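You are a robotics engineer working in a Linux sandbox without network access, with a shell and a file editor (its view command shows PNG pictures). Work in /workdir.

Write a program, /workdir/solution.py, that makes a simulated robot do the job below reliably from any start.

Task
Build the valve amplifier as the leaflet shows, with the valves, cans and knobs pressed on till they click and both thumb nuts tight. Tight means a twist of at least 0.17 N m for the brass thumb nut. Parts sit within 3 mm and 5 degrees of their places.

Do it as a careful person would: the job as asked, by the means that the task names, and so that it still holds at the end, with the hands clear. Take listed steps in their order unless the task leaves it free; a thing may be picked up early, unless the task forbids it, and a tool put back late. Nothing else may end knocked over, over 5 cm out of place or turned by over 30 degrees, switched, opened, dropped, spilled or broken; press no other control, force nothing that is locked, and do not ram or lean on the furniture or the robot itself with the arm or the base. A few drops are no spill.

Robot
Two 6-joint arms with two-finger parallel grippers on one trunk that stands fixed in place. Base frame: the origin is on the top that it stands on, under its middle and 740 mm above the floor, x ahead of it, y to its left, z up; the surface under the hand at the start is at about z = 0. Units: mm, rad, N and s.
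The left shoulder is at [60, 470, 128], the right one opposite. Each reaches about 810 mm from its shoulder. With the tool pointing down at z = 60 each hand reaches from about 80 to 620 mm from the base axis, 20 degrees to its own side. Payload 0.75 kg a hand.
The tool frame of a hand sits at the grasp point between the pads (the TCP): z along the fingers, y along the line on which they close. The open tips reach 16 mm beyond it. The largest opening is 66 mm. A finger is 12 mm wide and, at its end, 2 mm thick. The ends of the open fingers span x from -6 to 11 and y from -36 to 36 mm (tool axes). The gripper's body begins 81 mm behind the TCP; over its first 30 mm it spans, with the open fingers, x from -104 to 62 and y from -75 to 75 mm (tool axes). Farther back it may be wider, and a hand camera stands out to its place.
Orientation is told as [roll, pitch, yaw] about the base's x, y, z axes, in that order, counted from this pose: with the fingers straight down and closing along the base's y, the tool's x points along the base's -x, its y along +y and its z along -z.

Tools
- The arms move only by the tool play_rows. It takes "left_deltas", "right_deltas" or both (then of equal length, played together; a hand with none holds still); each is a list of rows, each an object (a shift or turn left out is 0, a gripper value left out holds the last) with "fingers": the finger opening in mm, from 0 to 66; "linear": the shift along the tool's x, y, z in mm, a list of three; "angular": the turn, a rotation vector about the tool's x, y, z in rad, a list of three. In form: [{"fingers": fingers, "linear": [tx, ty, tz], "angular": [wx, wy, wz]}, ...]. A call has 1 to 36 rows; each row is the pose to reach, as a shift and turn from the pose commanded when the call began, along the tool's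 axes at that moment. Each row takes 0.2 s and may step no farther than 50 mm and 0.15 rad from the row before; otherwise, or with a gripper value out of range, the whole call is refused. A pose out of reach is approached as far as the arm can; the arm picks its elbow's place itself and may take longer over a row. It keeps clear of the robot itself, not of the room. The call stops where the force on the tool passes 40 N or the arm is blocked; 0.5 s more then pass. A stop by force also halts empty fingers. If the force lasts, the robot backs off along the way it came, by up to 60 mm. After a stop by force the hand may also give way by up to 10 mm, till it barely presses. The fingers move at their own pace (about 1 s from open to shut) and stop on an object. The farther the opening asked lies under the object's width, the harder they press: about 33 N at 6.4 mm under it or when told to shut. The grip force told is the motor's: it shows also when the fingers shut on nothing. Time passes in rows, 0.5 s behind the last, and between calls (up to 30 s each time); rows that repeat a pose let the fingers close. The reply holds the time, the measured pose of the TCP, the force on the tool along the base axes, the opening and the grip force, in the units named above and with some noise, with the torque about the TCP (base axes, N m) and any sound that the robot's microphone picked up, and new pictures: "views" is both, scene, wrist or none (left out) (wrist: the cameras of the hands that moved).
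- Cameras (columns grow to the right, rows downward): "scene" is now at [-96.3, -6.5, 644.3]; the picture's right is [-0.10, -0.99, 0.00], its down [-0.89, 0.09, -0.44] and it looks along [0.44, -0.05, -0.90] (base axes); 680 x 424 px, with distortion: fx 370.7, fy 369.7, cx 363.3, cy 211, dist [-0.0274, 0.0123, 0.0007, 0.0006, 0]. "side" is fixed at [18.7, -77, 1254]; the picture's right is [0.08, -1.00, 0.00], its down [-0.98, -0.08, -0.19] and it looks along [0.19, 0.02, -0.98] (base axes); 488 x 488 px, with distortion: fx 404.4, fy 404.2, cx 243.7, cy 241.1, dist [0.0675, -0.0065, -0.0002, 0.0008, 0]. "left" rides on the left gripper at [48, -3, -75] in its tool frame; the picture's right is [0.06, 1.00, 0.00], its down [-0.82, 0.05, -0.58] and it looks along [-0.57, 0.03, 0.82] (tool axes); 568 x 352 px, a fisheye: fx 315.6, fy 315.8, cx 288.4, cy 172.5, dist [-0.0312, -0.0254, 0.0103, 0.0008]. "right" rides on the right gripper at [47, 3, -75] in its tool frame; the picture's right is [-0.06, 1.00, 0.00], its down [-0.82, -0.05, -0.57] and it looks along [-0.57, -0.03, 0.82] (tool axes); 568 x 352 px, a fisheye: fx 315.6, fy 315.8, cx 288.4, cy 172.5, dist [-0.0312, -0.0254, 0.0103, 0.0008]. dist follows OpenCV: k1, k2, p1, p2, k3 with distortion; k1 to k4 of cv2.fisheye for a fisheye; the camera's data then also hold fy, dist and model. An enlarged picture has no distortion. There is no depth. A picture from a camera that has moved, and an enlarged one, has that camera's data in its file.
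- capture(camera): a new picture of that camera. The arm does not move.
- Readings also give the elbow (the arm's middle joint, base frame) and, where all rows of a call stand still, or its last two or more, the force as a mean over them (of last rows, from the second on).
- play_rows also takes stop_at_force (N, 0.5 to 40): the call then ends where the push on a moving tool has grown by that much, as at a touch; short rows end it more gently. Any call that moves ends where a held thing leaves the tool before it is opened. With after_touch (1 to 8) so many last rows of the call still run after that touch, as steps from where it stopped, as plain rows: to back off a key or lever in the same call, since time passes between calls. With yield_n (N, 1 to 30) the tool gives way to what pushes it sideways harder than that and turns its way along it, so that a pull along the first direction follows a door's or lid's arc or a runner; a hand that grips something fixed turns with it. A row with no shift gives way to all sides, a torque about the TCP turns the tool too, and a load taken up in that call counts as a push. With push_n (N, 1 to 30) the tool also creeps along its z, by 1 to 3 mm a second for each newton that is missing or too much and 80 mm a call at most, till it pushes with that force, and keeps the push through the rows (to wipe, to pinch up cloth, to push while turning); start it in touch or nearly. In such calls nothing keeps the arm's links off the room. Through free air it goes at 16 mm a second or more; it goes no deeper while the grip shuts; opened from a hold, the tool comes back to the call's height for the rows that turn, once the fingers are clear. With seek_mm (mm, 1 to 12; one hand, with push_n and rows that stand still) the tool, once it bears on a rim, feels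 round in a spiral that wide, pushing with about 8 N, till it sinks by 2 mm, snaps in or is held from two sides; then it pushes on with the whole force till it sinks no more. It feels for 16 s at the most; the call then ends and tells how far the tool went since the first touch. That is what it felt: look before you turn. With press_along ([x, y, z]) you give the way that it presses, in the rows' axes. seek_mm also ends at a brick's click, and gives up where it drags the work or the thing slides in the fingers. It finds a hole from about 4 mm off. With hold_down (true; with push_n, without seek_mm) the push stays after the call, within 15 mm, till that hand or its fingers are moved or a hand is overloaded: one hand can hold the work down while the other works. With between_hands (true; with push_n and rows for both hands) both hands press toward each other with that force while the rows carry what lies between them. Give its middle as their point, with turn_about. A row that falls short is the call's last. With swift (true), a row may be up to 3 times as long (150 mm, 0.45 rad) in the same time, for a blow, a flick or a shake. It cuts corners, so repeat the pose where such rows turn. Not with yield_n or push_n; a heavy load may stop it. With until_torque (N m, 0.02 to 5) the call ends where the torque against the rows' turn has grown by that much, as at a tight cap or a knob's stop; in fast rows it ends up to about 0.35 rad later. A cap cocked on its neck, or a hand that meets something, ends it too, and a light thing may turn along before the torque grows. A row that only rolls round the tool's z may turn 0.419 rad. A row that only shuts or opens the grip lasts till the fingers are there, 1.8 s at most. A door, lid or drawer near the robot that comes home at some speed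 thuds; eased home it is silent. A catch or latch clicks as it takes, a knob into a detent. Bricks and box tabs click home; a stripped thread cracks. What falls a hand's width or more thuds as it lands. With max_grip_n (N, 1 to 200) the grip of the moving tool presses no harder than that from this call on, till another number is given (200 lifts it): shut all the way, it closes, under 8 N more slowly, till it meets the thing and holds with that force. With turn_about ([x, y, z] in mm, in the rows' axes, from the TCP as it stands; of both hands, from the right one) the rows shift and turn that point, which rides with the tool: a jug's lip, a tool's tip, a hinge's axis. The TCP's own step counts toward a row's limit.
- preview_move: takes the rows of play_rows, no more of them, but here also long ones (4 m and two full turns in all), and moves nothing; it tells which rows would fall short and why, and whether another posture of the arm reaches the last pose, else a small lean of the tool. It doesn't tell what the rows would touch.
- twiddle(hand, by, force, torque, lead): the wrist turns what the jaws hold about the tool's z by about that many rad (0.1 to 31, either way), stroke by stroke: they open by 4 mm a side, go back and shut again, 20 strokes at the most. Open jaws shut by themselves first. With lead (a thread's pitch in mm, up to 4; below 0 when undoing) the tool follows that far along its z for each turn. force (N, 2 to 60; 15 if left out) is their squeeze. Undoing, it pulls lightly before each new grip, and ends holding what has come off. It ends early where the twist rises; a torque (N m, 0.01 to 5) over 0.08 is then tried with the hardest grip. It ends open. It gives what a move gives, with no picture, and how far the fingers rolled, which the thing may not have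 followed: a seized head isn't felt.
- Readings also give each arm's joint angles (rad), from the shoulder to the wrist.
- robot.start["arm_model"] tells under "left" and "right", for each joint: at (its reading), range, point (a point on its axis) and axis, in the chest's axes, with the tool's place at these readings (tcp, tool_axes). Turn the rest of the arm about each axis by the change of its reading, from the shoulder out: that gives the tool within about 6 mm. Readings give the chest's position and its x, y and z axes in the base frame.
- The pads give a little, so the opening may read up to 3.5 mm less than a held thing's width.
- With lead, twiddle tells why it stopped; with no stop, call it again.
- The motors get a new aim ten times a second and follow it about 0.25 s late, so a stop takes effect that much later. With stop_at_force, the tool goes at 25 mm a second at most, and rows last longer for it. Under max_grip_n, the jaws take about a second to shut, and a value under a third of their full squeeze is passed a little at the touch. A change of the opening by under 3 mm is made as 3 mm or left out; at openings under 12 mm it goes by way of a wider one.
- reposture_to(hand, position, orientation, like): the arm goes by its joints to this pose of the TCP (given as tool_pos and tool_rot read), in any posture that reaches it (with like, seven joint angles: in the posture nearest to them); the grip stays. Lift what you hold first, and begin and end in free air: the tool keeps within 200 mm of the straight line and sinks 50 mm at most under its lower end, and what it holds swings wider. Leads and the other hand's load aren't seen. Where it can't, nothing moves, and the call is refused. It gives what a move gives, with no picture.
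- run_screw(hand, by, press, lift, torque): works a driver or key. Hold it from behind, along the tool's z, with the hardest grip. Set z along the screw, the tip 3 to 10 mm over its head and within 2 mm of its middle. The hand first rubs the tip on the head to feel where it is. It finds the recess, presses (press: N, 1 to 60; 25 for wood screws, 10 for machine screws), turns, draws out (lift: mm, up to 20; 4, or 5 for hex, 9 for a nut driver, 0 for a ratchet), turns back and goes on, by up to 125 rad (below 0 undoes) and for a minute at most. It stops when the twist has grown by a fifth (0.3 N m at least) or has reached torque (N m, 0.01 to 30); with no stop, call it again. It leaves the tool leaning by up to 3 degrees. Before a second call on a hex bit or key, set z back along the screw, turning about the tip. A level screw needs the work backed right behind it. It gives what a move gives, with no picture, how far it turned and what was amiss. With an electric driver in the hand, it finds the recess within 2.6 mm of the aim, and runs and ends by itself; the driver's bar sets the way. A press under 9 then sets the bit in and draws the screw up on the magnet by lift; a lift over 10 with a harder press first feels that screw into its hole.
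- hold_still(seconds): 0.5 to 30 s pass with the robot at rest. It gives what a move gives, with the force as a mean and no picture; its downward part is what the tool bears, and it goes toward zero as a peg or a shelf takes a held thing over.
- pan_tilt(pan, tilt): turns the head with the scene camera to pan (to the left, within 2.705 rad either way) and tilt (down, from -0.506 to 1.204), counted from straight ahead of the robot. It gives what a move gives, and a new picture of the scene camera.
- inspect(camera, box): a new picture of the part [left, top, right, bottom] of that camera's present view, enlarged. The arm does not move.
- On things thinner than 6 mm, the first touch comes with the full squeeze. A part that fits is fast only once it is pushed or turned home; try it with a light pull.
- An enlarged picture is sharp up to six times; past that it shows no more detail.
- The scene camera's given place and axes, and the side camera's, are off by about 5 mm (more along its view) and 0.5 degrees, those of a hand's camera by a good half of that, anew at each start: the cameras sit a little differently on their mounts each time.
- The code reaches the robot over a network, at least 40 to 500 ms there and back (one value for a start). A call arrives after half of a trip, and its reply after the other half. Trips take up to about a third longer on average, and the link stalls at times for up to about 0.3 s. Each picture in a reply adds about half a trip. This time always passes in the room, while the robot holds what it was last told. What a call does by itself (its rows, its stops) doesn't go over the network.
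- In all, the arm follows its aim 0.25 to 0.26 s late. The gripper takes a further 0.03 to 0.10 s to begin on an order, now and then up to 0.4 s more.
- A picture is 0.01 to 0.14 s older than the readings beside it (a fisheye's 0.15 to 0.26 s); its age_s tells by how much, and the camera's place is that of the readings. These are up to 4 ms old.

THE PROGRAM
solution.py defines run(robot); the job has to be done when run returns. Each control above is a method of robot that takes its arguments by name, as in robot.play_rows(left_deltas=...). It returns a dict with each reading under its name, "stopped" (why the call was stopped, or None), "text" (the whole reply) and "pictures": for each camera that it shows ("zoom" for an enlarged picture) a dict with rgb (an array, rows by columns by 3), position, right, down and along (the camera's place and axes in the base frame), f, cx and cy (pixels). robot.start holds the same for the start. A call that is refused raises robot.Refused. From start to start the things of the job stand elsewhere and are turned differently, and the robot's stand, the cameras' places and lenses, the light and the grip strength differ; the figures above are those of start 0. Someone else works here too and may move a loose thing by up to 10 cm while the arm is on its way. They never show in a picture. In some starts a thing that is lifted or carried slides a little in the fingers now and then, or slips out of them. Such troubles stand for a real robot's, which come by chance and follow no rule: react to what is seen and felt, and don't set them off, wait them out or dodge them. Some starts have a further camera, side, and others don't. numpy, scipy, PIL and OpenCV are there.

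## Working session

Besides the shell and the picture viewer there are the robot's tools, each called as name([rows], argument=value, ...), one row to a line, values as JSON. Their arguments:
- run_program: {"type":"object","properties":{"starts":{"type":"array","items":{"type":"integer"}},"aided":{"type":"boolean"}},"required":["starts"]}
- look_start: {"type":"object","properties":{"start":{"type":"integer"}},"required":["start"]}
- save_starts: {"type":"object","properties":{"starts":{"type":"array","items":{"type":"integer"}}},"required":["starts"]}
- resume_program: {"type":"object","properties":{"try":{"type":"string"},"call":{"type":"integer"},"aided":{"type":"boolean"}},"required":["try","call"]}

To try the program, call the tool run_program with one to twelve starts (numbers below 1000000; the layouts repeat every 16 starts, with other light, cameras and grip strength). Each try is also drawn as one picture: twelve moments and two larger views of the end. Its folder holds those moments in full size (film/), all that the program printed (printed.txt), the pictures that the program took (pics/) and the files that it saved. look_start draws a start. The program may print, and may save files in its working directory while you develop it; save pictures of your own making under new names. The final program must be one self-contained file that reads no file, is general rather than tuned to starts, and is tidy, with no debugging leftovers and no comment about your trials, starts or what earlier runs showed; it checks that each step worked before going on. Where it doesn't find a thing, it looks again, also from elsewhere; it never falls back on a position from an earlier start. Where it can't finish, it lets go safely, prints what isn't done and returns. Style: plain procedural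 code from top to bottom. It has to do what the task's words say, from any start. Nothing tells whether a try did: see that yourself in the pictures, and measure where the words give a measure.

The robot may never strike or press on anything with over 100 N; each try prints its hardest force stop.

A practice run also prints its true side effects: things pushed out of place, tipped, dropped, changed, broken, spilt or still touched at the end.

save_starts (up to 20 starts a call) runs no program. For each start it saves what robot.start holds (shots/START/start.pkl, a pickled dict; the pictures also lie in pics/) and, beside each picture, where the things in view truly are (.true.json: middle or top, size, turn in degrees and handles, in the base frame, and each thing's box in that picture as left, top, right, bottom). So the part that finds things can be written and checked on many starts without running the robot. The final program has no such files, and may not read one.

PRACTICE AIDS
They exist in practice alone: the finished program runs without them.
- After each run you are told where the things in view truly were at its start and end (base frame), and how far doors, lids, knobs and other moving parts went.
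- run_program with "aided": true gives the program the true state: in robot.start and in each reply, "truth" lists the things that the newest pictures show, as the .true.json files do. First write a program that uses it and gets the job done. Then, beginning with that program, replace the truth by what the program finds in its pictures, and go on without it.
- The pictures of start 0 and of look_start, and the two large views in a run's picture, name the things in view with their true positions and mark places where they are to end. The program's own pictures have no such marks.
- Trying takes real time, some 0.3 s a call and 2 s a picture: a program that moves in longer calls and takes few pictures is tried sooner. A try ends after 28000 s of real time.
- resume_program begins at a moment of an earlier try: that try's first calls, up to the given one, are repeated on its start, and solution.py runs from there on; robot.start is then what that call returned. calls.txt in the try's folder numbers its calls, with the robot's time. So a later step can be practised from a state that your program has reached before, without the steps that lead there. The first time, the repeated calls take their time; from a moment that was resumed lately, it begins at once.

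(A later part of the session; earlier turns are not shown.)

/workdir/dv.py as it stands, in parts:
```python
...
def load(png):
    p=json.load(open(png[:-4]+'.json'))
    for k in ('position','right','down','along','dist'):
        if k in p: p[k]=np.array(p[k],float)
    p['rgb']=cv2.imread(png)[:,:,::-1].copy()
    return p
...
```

View /workdir/v/a.png

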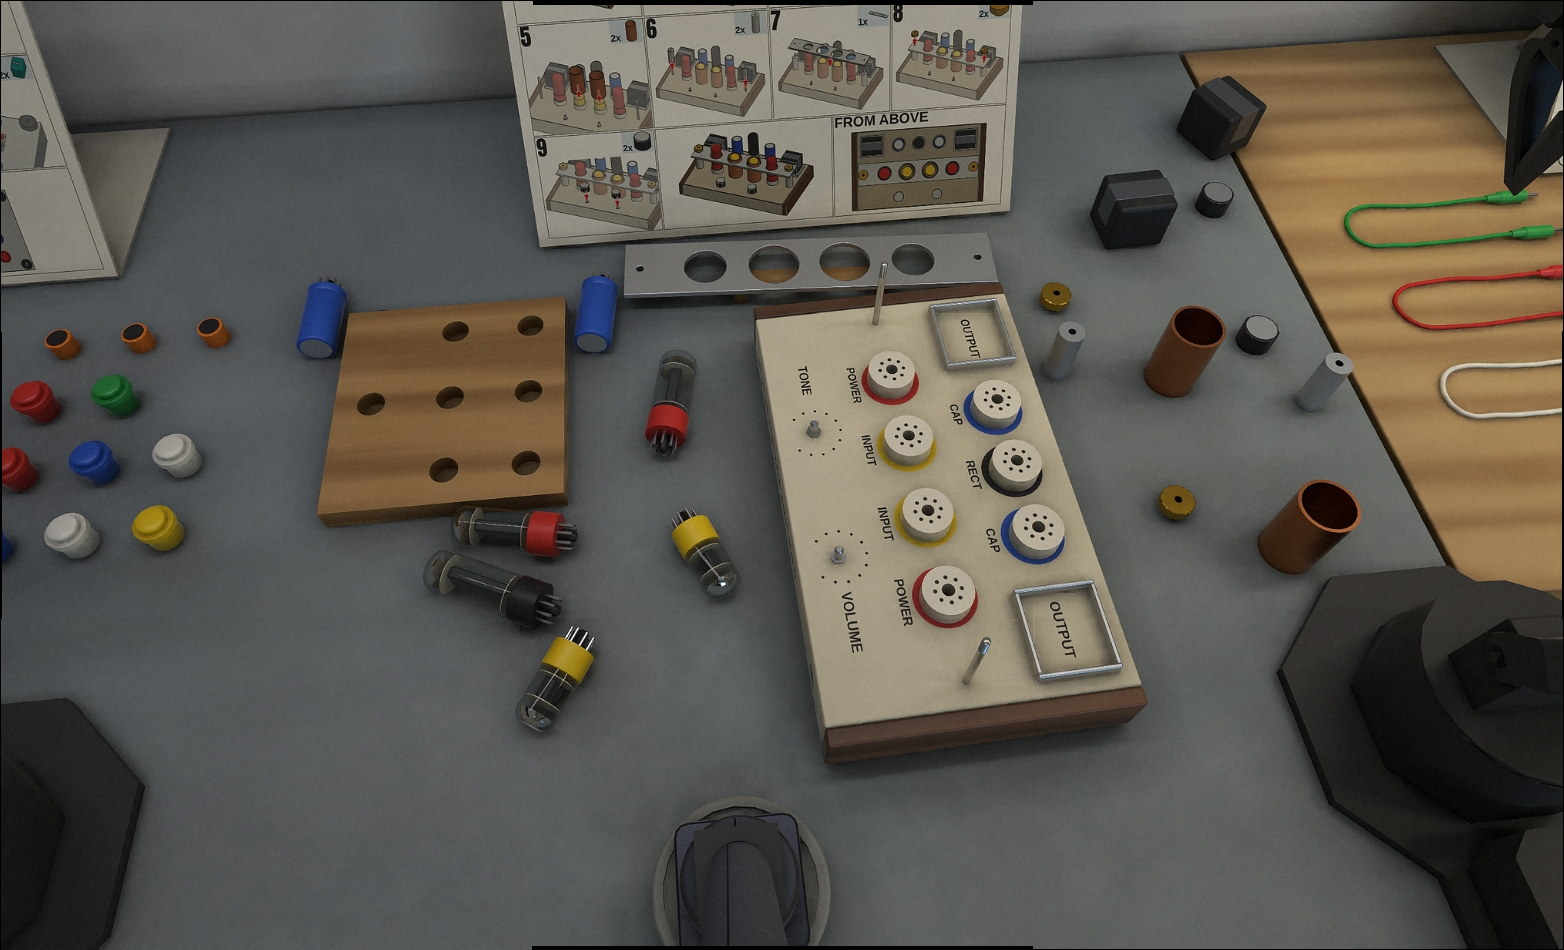

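```bash
cd /workdir && ls -la && cat exp.py && cat solution.py && cat dv.py mont.py
```

```text
total 84
drwxr-xr-x  8 agent agent 4096 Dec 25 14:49 .
drwxr-xr-x 22 root  root  4096 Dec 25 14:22 ..
drwxr-xr-x  2 agent agent 4096 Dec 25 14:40 __pycache__
-rw-r--r--  1 agent agent 3712 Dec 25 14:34 ba.py
-rw-r--r--  1 agent agent 1264 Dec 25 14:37 ba2.py
-rw-r--r--  1 agent agent  780 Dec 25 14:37 ba3.py
-rw-r--r--  1 agent agent 1168 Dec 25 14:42 ba4.py
-rw-r--r--  1 agent agent 1875 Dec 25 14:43 ba5.py
-rw-r--r--  1 agent agent 1998 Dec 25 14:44 ba6.py
-rw-r--r--  1 agent agent 1351 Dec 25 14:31 dv.py
-rw-r--r--  1 agent agent 2780 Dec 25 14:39 exp.py
-rw-r--r--  1 agent agent 1012 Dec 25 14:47 grip.py
-rw-r--r--  1 agent agent  776 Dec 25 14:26 mont.py
-rw-r--r--  1 agent agent  897 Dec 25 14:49 mos.py
drwxr-xr-x  2 agent agent 4096 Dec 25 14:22 pics
drwxr-xr-x 19 agent agent 4096 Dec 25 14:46 runs
drwxr-xr-x 18 agent agent 4096 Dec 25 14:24 shots
-rw-r--r--  1 agent agent 1407 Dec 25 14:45 solution.py
drwxr-xr-x  3 agent agent 4096 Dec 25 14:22 start0
drwxr-xr-x  2 agent agent 4096 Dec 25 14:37 v
"""experiment helpers"""
import numpy as np, pickle, json, time, cv2
from scipy.spatial.transform import Rotation as Rot
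from dv import proj
R0=np.diag([-1.,1,-1])
def rz(a): return Rot.from_rotvec([0,0,a]).as_matrix()
def ry(a): return Rot.from_rotvec([0,a,0]).as_matrix()
def rx(a): return Rot.from_rotvec([a,0,0]).as_matrix()
def pose(r,h):
    return np.array(r[h+'_tool_pos']), Rot.from_euler('xyz',r[h+'_tool_rot']).as_matrix()@R0
class X:
    def __init__(s,robot):
        s.robot=robot; s.r=robot.start; s.cmd={h:list(pose(s.r,h)) for h in('left','right')}; s.log=[]; s.quiet=False
    def call(s,name,**k):
        r=getattr(s.robot,name)(**k)
        if 'clock' in r: s.r=r
        s.log.append((name,{a:b for a,b in k.items() if 'deltas' not in a},{h:[c.copy() for c in s.cmd[h]] for h in s.cmd},r))
        return r
    def go(s,h,p,R=None,n=None,hold=0,fingers=None,**k):
        c=s.cmd[h]; R=c[1] if R is None else R
        d=c[1].T@(np.array(p,float)-c[0]); w=Rot.from_matrix(c[1].T@R).as_rotvec()
        n=n or int(max(np.linalg.norm(d)/35,np.linalg.norm(w)/0.13))+1
        rows=[{'linear':list(d*min(1,(i+1)/n)),'angular':list(w*min(1,(i+1)/n))} for i in range(n+hold)]
        if fingers is not None:
            for q in rows: q['fingers']=fingers
        c[0]=np.array(p,float); c[1]=R
        r=s.call('play_rows',**{h+'_deltas':rows},**k)
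        q,Q=pose(r,h)
        if not s.quiet: print(n,r['clock'],'cmd',c[0],'err',q-c[0],np.degrees(Rot.from_matrix(Q@R.T).as_rotvec()),'F',r[h+'_contact_force'],r['stopped'])
        return r
    def zoom(s,cam,P,half,p=None):
        p=p or s.r['pictures'][cam]
        u,v=proj(p,P); H,W=p['rgb'].shape[:2]; hv=half if cam!='scene' else half*H/W
        return s.call('inspect',camera=cam,box=[int(max(0,u-half)),int(max(0,v-hv)),int(min(W,u+half)),int(min(H,v+hv))])
    def dump(s): pickle.dump(s.log,open('log.pkl','wb'))
J=[0,1,3,4,5,6]
def chain(m,q):
    R,t=np.eye(3),np.array([0,0,128.]); A=[];P=[]
    for k,j in enumerate(J):
        a=np.array(m['axis'][j]); a/=np.linalg.norm(a); p=np.array(m['point'][j])
        A.append(R@a); P.append(R@p+t)
        Q=Rot.from_rotvec(a*(q[k]-m['at'][j])).as_matrix(); t=t+R@(p-Q@p); R=R@Q
    u,_,v=np.linalg.svd(np.array(m['tool_axes']).T)
    return R@np.array(m['tcp'])+t,R@u@v,np.array(A),np.array(P)
def ik(m,p,R,q):
    q=np.array(q,float); lim=np.array(m['range'])[J]
    for i in range(60):
        c,Q,A,P=chain(m,q); e=np.r_[p-c,300*Rot.from_matrix(R@Q.T).as_rotvec()]
        if abs(e).max()<0.05: return q if ((q>lim[:,0]+.1)&(q<lim[:,1]-.1)).all() else None
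        Jm=np.c_[np.cross(A,c-P),300*A].T
        d=np.linalg.solve(Jm.T@Jm+100*np.eye(6),Jm.T@e); q+=d/max(1,abs(d).max()/0.4)
def rpy(R): return list(Rot.from_matrix(R@R0).as_euler('xyz'))
import sys; sys.path.insert(0,'/workdir')
from exp import *
def run(robot):
    x=X(robot); x.quiet=True
    def to(h,p,R,q=None):
        q=np.array(x.r[h+'_joint angles']) if q is None else np.insert(q,2,0)
        r=x.call('reposture_to',hand=h,position=list(map(float,p)),orientation=rpy(R),like=list(map(float,q)))
        x.cmd[h]=[np.array(p,float),R]
    for h,s in(('left',1),('right',-1)):
        x.go(h,np.r_[x.cmd[h][0][:2],310],R0); to(h,[260,470*s,300],R0)
    r=x.call('pan_tilt',pan=-0.1,tilt=0.98); p=r['pictures']['scene']
    uv=proj(p,[[20,-480,0],[20,380,0],[720,-600,60],[720,420,60],[150,-560,60],[150,420,60]]); lo=np.maximum(uv.min(0),0); hi=np.minimum(uv.max(0),[680,424])
    w=(hi-lo)/3
    for j in range(3):
        for i in range(3):
            a=lo+w*[i,j]; x.call('inspect',camera='scene',box=[int(v) for v in np.r_[np.maximum(a-2,0),np.minimum(a+w+2,[680,424])]])
    if robot.start['truth'][0]['centre'][1]==-150:
        a,w=p['along'],p['right']; P=p['position']+a*420-w*60; z=-w
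        for yv,f in((p['down'],66),(p['down'],30),(a,30),(-a,30)):
            R=np.c_[np.cross(yv,z),yv,z]
            try: to('right',P,R)
            except robot.Refused as e: print(e); continue
            x.go('right',P,R,hold=5,fingers=f,views='scene')
            x.zoom('scene',P-z*85,110,p); x.zoom('scene',P-z*30,55,p)
    x.log.insert(0,('start',{},{},robot.start)); x.dump()
"""development helpers"""
import cv2, json, glob, numpy as np
from scipy.spatial.transform import Rotation as Rot
np.set_printoptions(precision=2,suppress=True,linewidth=200)
def load(png):
    p=json.load(open(png[:-4]+'.json'))
    for k in ('position','right','down','along','dist'):
        if k in p: p[k]=np.array(p[k],float)
    p['rgb']=cv2.imread(png)[:,:,::-1].copy()
    return p
def cam_pose(p):
    R=np.array([p['right'],p['down'],p['along']]).T
    u,_,v=np.linalg.svd(R)
    return u@v,p['position']
def to_px(p,v):
    v=np.asarray(v,float)
    x,y=v[...,0]/v[...,2],v[...,1]/v[...,2]
    if p.get('model')=='fisheye':
        r=np.hypot(v[...,0],v[...,1])+1e-9; t=np.arctan2(r,v[...,2]); k=p['dist']
        d=t*(1+k[0]*t**2+k[1]*t**4+k[2]*t**6+k[3]*t**8)
        x,y=v[...,0]/r*d,v[...,1]/r*d
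    elif 'dist' in p:
        k=p['dist']; r2=x*x+y*y; g=1+k[0]*r2+k[1]*r2**2+k[4]*r2**3
        x,y=x*g+2*k[2]*x*y+k[3]*(r2+2*x*x),y*g+k[2]*(r2+2*y*y)+2*k[3]*x*y
    return np.stack([p['f']*x+p['cx'],p.get('fy',p['f'])*y+p['cy']],-1)
def proj(p,P,pose=None):
    R,t=pose or cam_pose(p)
    return to_px(p,(np.asarray(P,float)-t)@R)
def save(name,rgb,s=1):
    if s!=1: rgb=cv2.resize(rgb,None,fx=s,fy=s,interpolation=cv2.INTER_CUBIC)
    cv2.imwrite('/workdir/v/'+name+'.png',np.ascontiguousarray(rgb[...,::-1]) if rgb.ndim==3 else rgb)
import cv2,numpy as np,sys,glob
def mont(files,out,cols=3,w=620,label=True):
    ims=[]
    for f in files:
        i=cv2.imread(f) if isinstance(f,str) else f
        h=int(w*0.625)
        s=min(w/i.shape[1],h/i.shape[0])
        j=cv2.resize(i,None,fx=s,fy=s,interpolation=cv2.INTER_AREA if s<1 else cv2.INTER_CUBIC)
        c=np.zeros((h,w,3),np.uint8); c[:min(h,j.shape[0]),:min(w,j.shape[1])]=j[:h,:w]
        if label and isinstance(f,str): cv2.putText(c,f.split('/')[-1][:-4],(3,14),0,0.5,(0,255,255),1)
        ims.append(c)
    while len(ims)%cols: ims.append(np.zeros_like(ims[0]))
    cv2.imwrite(out,np.vstack([np.hstack(ims[i:i+cols]) for i in range(0,len(ims),cols)]))
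if __name__=='__main__':
    mont(sys.argv[3:],'v/a.png',int(sys.argv[1]),int(sys.argv[2]))
```

```bash
cd /workdir && cat ba.py && cat ba6.py && cat mos.py && cat grip.py && ls runs shots v
```

```text
from dv import *
import pickle,sys
from scipy.optimize import least_squares
from scipy import ndimage as ni
def model(g):
    xa,xb,yf,xc,yb,zs,rp,xd,yd,rd,zp=g
    S=np.array([[-xb,yf],[-xa,yf],[xa,yf],[xb,yf],[-xc,yb],[0,yb],[xc,yb]])
    C=np.c_[S,np.full(7,zs)]
    a=np.arange(8)*np.pi/4
    pins=np.concatenate([c+np.c_[rp*np.cos(a),rp*np.sin(a),0*a] for c in C])
    a=np.radians(np.linspace(-45,225,11))
    dots=np.concatenate([np.c_[s*xd+rd*np.cos(a),yd+rd*np.sin(a),0*a+zp] for s in(-1,1)])
    return C,np.r_[pins,dots]
g0=np.array([29.,87.5,-6,52,64,58,9,50,-70,19,42])
def blobs(p,scale):
    g=p['rgb'].astype(np.float32).mean(-1)
    k=int(scale*14)|1
    bg=cv2.morphologyEx(cv2.GaussianBlur(g,(0,0),0.7),cv2.MORPH_CLOSE,cv2.getStructuringElement(cv2.MORPH_ELLIPSE,(k,k)))
    d=1-g/np.maximum(bg,1)
    lab,n=ni.label((d>0.28)&(bg>0.5*np.percentile(g,95)))
    out=[]
    for i,s in enumerate(ni.find_objects(lab)):
        s=tuple(slice(max(0,a.start-2),a.stop+2) for a in s)
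        m=lab[s]==i+1; a=m.sum()
        if a<2: continue
        w=np.clip(d[s]-0.12,0,0.3)*ni.binary_dilation(m)
        y,x=np.mgrid[s[0].start:s[0].start+w.shape[0],s[1].start:s[1].start+w.shape[1]]
        cx,cy=(w*x).sum()/w.sum(),(w*y).sum()/w.sum()
        ev=np.linalg.eigvalsh(np.cov(np.c_[x[m],y[m]].T)+np.eye(2)/12) if a>2 else [1,1]
        fill=a/(4*np.pi*np.sqrt(ev[0]*ev[1]))
        if ev[1]/ev[0]<4 and (fill>0.85 or a<12): out.append((cx,cy,2*np.sqrt(a/np.pi)/scale))
    return np.array(out)
def posev(R,t,v): return Rot.from_rotvec(v[:3]).as_matrix()@R,t+v[3:]
def fit(p,Rc,tc,g=g0):
    R,t=cam_pose(p); R,t=Rc.T@R,Rc.T@(t-tc)
    C,P=model(g)
    sc=p['f']/np.linalg.norm(t-[0,0,50])*(1.1 if 'dist' in p else 1.25)
    B=blobs(p,sc); big=B[(B[:,2]>5.5)&(B[:,2]<14)][:,:2]; small=B[B[:,2]<5][:,:2]
    uv=proj(p,C,(R,t)); best=None
    for b in big:
        for u in uv:
            if np.linalg.norm(b-u)<45*sc:
                d=np.linalg.norm(uv[:,None]+(b-u)-big,axis=-1); s=np.exp(-(d.min(1)/(7*sc))**2).sum()-np.linalg.norm(b-u)/sc/100
                if best is None or s>best[0]: best=(s,d)
    if best is None: return None
    d=best[1]; ok=d.min(1)<12*sc; A,U=C[ok],big[d.argmin(1)[ok]]
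    v=np.zeros(6)
    for it,tol in enumerate((3,2,1,0.7,0)):
        v=least_squares(lambda v:np.r_[(proj(p,A,posev(R,t,v))-U).ravel()/0.3,v[:3]/0.07,v[3:]/12],v,loss='soft_l1').x
        if not tol: break
        d=np.linalg.norm(proj(p,P,posev(R,t,v))[:,None]-small,axis=-1); ok=d.min(1)<tol*sc
        A,U=P[ok],small[d.argmin(1)[ok]]
        if ok.sum()<8: return None
    return dict(p=p,R0=R,t0=t,v=v,idx=np.nonzero(ok)[0],U=U,res=np.sqrt(((proj(p,A,posev(R,t,v))-U)**2).mean()))
if __name__=='__main__':
    F=[]
    for run in ('005_start1','005_start6'):
        log=pickle.load(open(f'runs/{run}/log.pkl','rb'))
        ch=log[1][3]['truth'][0]; tc=np.array(ch['centre'][:2]+[0.]); Rc=Rot.from_euler('z',ch['yaw'],degrees=True).as_matrix()
        for i,(n,k,c,r) in enumerate(log):
            if n=='inspect':
                f=fit(r['pictures']['zoom'],Rc,tc)
                if f and len(f['idx'])>20: F.append(f); print(run,i,k['camera'],len(f['idx']),'%.2f'%f['res'],np.degrees(f['v'][:3]),f['v'][3:])
    def res(x):
        g=g0.copy(); g[[0,1,3,4,5,6,7,8,9]]=x[:9]; P=model(g)[1]
        return np.concatenate([(proj(f['p'],P[f['idx']],posev(f['R0'],f['t0'],x[9+6*i:15+6*i]))-f['U']).ravel() for i,f in enumerate(F)]+[[(x[6]-50)*100]])
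    s=least_squares(res,np.r_[g0[[0,1,3,4,5,6,7,8,9]],np.concatenate([f['v'] for f in F])],loss='soft_l1',f_scale=0.3,x_scale='jac',max_nfev=20)
    print('xa xb xc yb zs rp xd yd rd',s.x[:9],np.sqrt((s.fun**2).mean()),np.median(abs(s.fun)))
from dv import *
import pickle,itertools
from exp import chain,J
D=pickle.load(open('v/poses.pkl','rb'))
def tw(a,p,c): return np.r_[a*57.3/0.05,np.cross(a,c-p)/0.15]
def tr(a): return np.r_[0,0,0,a/0.15]
for k,F in D.items():
    rows=[];Y=[]
    for f in F:
        c,Q,A,P=chain(f['m'],f['q'][J]); R0,t0=cam_pose(f['p']); o=f['tc']+[0,0,50]
        G=f['R']@R0.T; w=Rot.from_matrix(G).as_rotvec(); mid=(o+G.T@(o-f['t'])+t0)/2
        Y.append(np.r_[w*57.3/0.05,(o-(G.T@(o-f['t'])+t0))/0.15]); o=mid
        masses=[(P[2]*.5+P[1]*.5,0.8,2),(P[3],0.7,3),(c-Q[:,2]*125-Q[:,0]*8,0.9,6)]
        tau=np.array([sum(np.cross(p-P[j],[0,0,-9.8e-3*m])@A[j] for p,m,n in masses if j<n) for j in range(6)])
        d={}
        q=f['q'][J]
        for j in range(6):
            d[f'q{j}']=tw(A[j],P[j],o)/57.3
            d[f'tau{j}']=d[f'q{j}']*tau[j]; d[f'sgn{j}']=d[f'q{j}']*np.sign(tau[j]); d[f'gain{j}']=d[f'q{j}']*q[j]
            d[f'sin{j}']=d[f'q{j}']*np.sin(q[j]); d[f'cos{j}']=d[f'q{j}']*np.cos(q[j])
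        for i,n in enumerate('xyz'):
            e=np.eye(3)[i]
            d['mt'+n]=tr(Q[:,i]); d['mr'+n]=tw(Q[:,i],t0,o)/57.3; d['bt'+n]=tr(e); d['br'+n]=tw(e,f['tc'],o)/57.3
            d['wr'+n]=tw(e,P[4],o)/57.3
        for j in range(5):
            b=np.cross(A[j],A[j+1]) if j!=1 else (P[2]-P[1]); b/=np.linalg.norm(b)
            d[f'tw{j}']=tw(b,P[j+1],o)/57.3; d[f'tb{j}']=tr(b); d[f'ta{j}']=tr(A[j])
        rows.append(d)
    Y=np.concatenate(Y); col={n:np.concatenate([d[n] for d in rows]) for n in rows[0]}
    use=[f'q{j}' for j in range(6)]+['mtx','mty','mtz','mrx','mry','btx','bty','btz','brz']
    def fit(use):
        A=np.array([col[n] for n in use]).T; x=np.linalg.solve(A.T@A+np.eye(len(use))*0.05,A.T@Y); return np.sqrt(((A@x-Y)**2).mean()),x
    o=[fit(use)[0].round(2)]
    for it in range(3):
        b=min((fit(use+[n])[0],n) for n in col if n not in use); use.append(b[1]); o.append((b[1],round(float(b[0]),2)))
    x=fit(use)[1]
    print(k,o,x[-3:],'q',x[:6])
from dv import *
import pickle,sys
def mosaic(tiles,f=1000):
    cs=np.array([[(np.array(c)-[t['cx'],t['cy']])*f/t['f'] for c in((0,0),t['rgb'].shape[1::-1])] for t in tiles]).reshape(-1,2)
    lo,hi=np.floor(cs.min(0)),np.ceil(cs.max(0)); size=tuple((hi-lo).astype(int))
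    out=np.zeros(size[::-1]+(3,),np.uint8)
    for t in tiles:
        s=f/t['f']; M=np.array([[s,0,-lo[0]-s*t['cx']],[0,s,-lo[1]-s*t['cy']]])
        cv2.warpAffine(t['rgb'],M,size,out,cv2.INTER_LINEAR,cv2.BORDER_TRANSPARENT)
    return dict(tiles[0],rgb=out,f=f,cx=-lo[0],cy=-lo[1])
def get(run):
    log=pickle.load(open(run+'/log.pkl','rb'))
    tiles=[l[3]['pictures']['zoom'] for l in log if l[0]=='inspect'][:9]
    return mosaic(tiles),[l[3]['truth'] for l in log if l[0]=='pan_tilt'][0],tiles
if __name__=='__main__':
    m,t,tiles=get(sys.argv[1]); print(m['rgb'].shape,[t['f'] for t in tiles]); save('a',m['rgb'])
from dv import *
import pickle
from exp import pose
log=pickle.load(open('runs/007_start17/log.pkl','rb'))
outs=[]
for i,(n,k,c,r) in enumerate(log):
    if n=='play_rows' and k.get('views')=='scene':
        p,R=pose(r,'right'); z=log[i+1][3]['pictures']['zoom']
        s=2.6; U,V=np.meshgrid(np.arange(-215,35,1/s),np.arange(-125,125,1/s))
        ax=1 if abs(R[:,1]@z['along'])<0.5 else 0
        P=p+U[...,None]*R[:,2]+V[...,None]*R[:,ax]
        uv=proj(z,P).astype(np.float32); im=cv2.remap(z['rgb'],uv[...,0],uv[...,1],cv2.INTER_LINEAR)
        im=(255*(im/255.)**0.5).astype(np.uint8)
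        for a in range(-200,40,20): cv2.line(im,(int((a+215)*s),0),(int((a+215)*s),2000),(0,200,0),1); cv2.putText(im,str(a),(int((a+215)*s),12),0,.4,(255,0,0))
        for a in range(-120,125,20): cv2.line(im,(0,int((a+125)*s)),(2000,int((a+125)*s)),(0,200,0),1); cv2.putText(im,'xy'[ax]+str(a),(0,int((a+125)*s)),0,.4,(255,0,0))
        outs.append(im)
save('a',np.vstack([np.hstack(outs[:2]),np.hstack(outs[2:])]))
runs:
002_start1
003_start1
004_start1
005_start1
005_start6
006_start1
006_start10
006_start13
006_start6
007_start16
007_start17
007_start18
007_start19
007_start20
007_start21
007_start22
007_start23

shots:
0
1
10
11
12
13
14
15
2
3
4
5
6
7
8
9

v:
a.png
m0.png
m1.png
m2.png
m3.png
poses.pkl
```

View /workdir/start0/pics/000_scene.png

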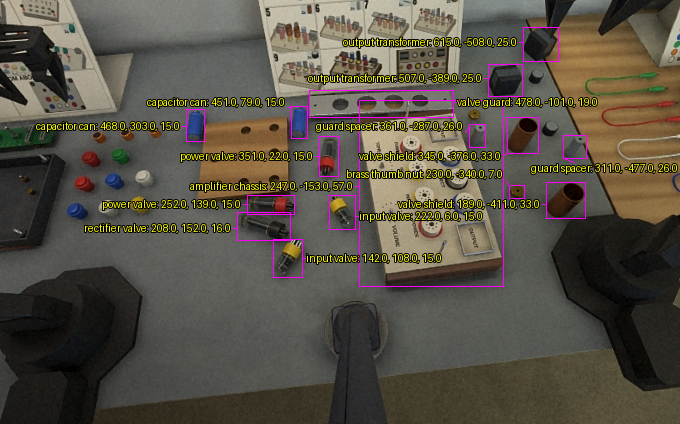

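```bash
cd /workdir && python3 mos.py runs/007_start17 && ls runs/003_start1/pics runs/004_start1/pics runs/005_start1/pics | head -150 | tr '\n' ' '; python3 -c "
import pickle,json
s=pickle.load(open('shots/0/start.pkl','rb'))
print(s.keys()); print(json.dumps(s['arm_model'])); print(s['text'])"
```

```text
(952, 1569, 3) [1268.5, 1288.3, 1270.7, 1272.1, 1292.7, 1274.3, 1269.9, 1286.8, 1272.8]
runs/003_start1/pics: 000_left.json 000_left.png 000_right.json 000_right.png 000_scene.json 000_scene.png 000_side.json 000_side.png 001_scene.json 001_scene.png 002_zoom.json 002_zoom.png 003_zoom.json 003_zoom.png 004_zoom.json 004_zoom.png 005_zoom.json 005_zoom.png 006_zoom.json 006_zoom.png 007_zoom.json 007_zoom.png 008_zoom.json 008_zoom.png 009_zoom.json 009_zoom.png 010_zoom.json 010_zoom.png 011_zoom.json 011_zoom.png 012_zoom.json 012_zoom.png 013_zoom.json 013_zoom.png 014_zoom.json 014_zoom.png  runs/004_start1/pics: 000_left.json 000_left.png 000_right.json 000_right.png 000_scene.json 000_scene.png 000_side.json 000_side.png 001_right.json 001_right.png 051_right.json 051_right.png 051_scene.json 051_scene.png 052_right.json 052_right.png 052_scene.json 052_scene.png 053_right.json 053_right.png 053_scene.json 053_scene.png 054_right.json 054_right.png 054_scene.json 054_scene.png 055_right.json 055_right.png 055_scene.json 055_scene.png 056_right.json 056_right.png 056_scene.json 056_scene.png 057_right.json 057_right.png 057_scene.json 057_scene.png 058_right.json 058_right.png 058_scene.json 058_scene.png 059_zoom.json 059_zoom.png 060_zoom.json 060_zoom.png 061_zoom.json 061_zoom.png  runs/005_start1/pics: 000_left.json 000_left.png 000_right.json 000_right.png 000_scene.json 000_scene.png 000_side.json 000_side.png 002_scene.json 002_scene.png 004_zoom.json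 004_zoom.png 005_zoom.json 005_zoom.png 006_zoom.json 006_zoom.png 007_zoom.json 007_zoom.png 008_zoom.json 008_zoom.png 009_zoom.json 009_zoom.png 010_right.json 010_right.png 012_zoom.json 012_zoom.png 013_right.json 013_right.png 014_zoom.json 014_zoom.png 015_right.json 015_right.png 017_zoom.json 017_zoom.png 018_right.json 018_right.png 019_zoom.json 019_zoom.png 020_right.json 020_right.png 022_zoom.json 022_zoom.png 023_right.json 023_right.png 024_zoom.json 024_zoom.png 025_right.json 025_right.png 027_zoom.json 027_zoom.png 028_right.json 028_right.png 029_zoom.json 029_zoom.png 030_right.json 030_right.png 032_zoom.json 032_zoom.png 033_right.json 033_right.png 034_zoom.json dict_keys(['stopped', 'text', 'clock', 'left_tool_pos', 'left_tool_rot', 'left_contact_force', 'left_wrist_torque', 'left_gripper_width', 'left_gripper_force', 'left_joint angles', 'left_elbow', 'right_tool_pos', 'right_tool_rot', 'right_contact_force', 'right_wrist_torque', 'right_gripper_width', 'right_gripper_force', 'right_joint angles', 'right_elbow', 'chest position', 'chest axes', 'head pan, tilt', 'pictures', 'arm_model'])
{"left": {"at": [0.00035, -0.06772, 0.0, 1.73014, -0.00209, 1.49051, -0.00419], "range": [[-3.05433, 3.05433], [-1.81514, 1.22173], [0.0, 0.0], [0.03491, 3.10669], [-3.05433, 3.05433], [-1.8326, 2.19911], [-3.05433, 3.05433]], "point": [[60.0, 470.0, -48.0], [60.0, 470.0, 0.0], [60.0, 470.0, 0.0], [99.1, 470.0, 303.4], [298.3, 469.9, 285.1], [397.8, 469.9, 276.0], [396.7, 470.1, 171.2]], "axis": [[0.0, 0.0, -1.0], [0.0003, 1.0, 0.0], [0.0, 0.0, 0.0], [0.0003, 1.0, 0.0], [-0.9958, 0.0003, 0.0914], [0.0005, 1.0, 0.0022], [0.0113, -0.0022, 0.9999]], "slides": [false, false, false, false, false, false, false], "tcp": [395.7, 470.3, 76.2], "tool_axes": [[-0.9999, 0.0039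, 0.0105], [0.004, 1.0, 0.0021], [-0.0105, 0.0022, -0.9999]]}, "right": {"at": [0.62605, -0.20316, 0.0, 1.37846, -0.0014, 1.97536, 0.62413], "range": [[-3.05433, 3.05433], [-1.81514, 1.22173], [0.0, 0.0], [0.03491, 3.10669], [-3.05433, 3.05433], [-1.8326, 2.19911], [-3.05433, 3.05433]], "point": [[60.0, -470.0, -48.0], [60.0, -470.0, 0.0], [60.0, -470.0, 0.0], [58.2, -471.3, 305.9], [207.8, -363.2, 382.9], [282.6, -309.1, 421.5], [281.9, -309.8, 316.7]], "axis": [[0.0, 0.0, 1.0], [-0.5859, 0.8104, 0.0], [0.0, 0.0, 0.0], [-0.5859, 0.8104, 0.0], [0.7478, 0.5407, 0.3853], [-0.5855, 0.8107, -0.0012], [-0.0066, -0.0063, -1.0]], "slides": [false, false, false, false, false, false, false], "tcp": [281.3, -310.4, 221.7], "tool_axes": [[-1.0, -0.0005, 0.0058], [-0.0006, 1.0, -0.0063], [-0.0058, -0.0063, -1.0]]}}
clock: 0.0
left_tool_pos: [395.7, 470.4, 204.4]
left_tool_rot: [0.002, 0.01, -0.003]
left_contact_force: [0.2, 0.5, -1.1]
left_wrist_torque: [0.02, 0.02, 0.01]
left_gripper_width: 65.9
left_gripper_force: 0.0
left_joint angles: [0.0, -0.068, 0.0, 1.73, -0.002, 1.491, -0.003]
left_elbow: [98.9, 470.1, 431.1]
right_tool_pos: [281.5, -310.4, 349.7]
right_tool_rot: [-0.007, 0.005, 0.0]
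right_contact_force: [-0.1, 0.3, -0.9]
right_wrist_torque: [0.01, 0.0, 0.0]
right_gripper_width: 65.9
right_gripper_force: 0.0
right_joint angles: [0.627, -0.202, 0.0, 1.379, -0.002, 1.976, 0.625]
right_elbow: [58.1, -470.9, 433.9]
chest position: [-0.0, 0.1, 128.0]
chest axes: [[1.0, 0.0, 0.0], [0.0, 1.0, 0.0], [0.0, 0.0, 1.0]]
head pan, tilt: [-0.101, 1.11]
```

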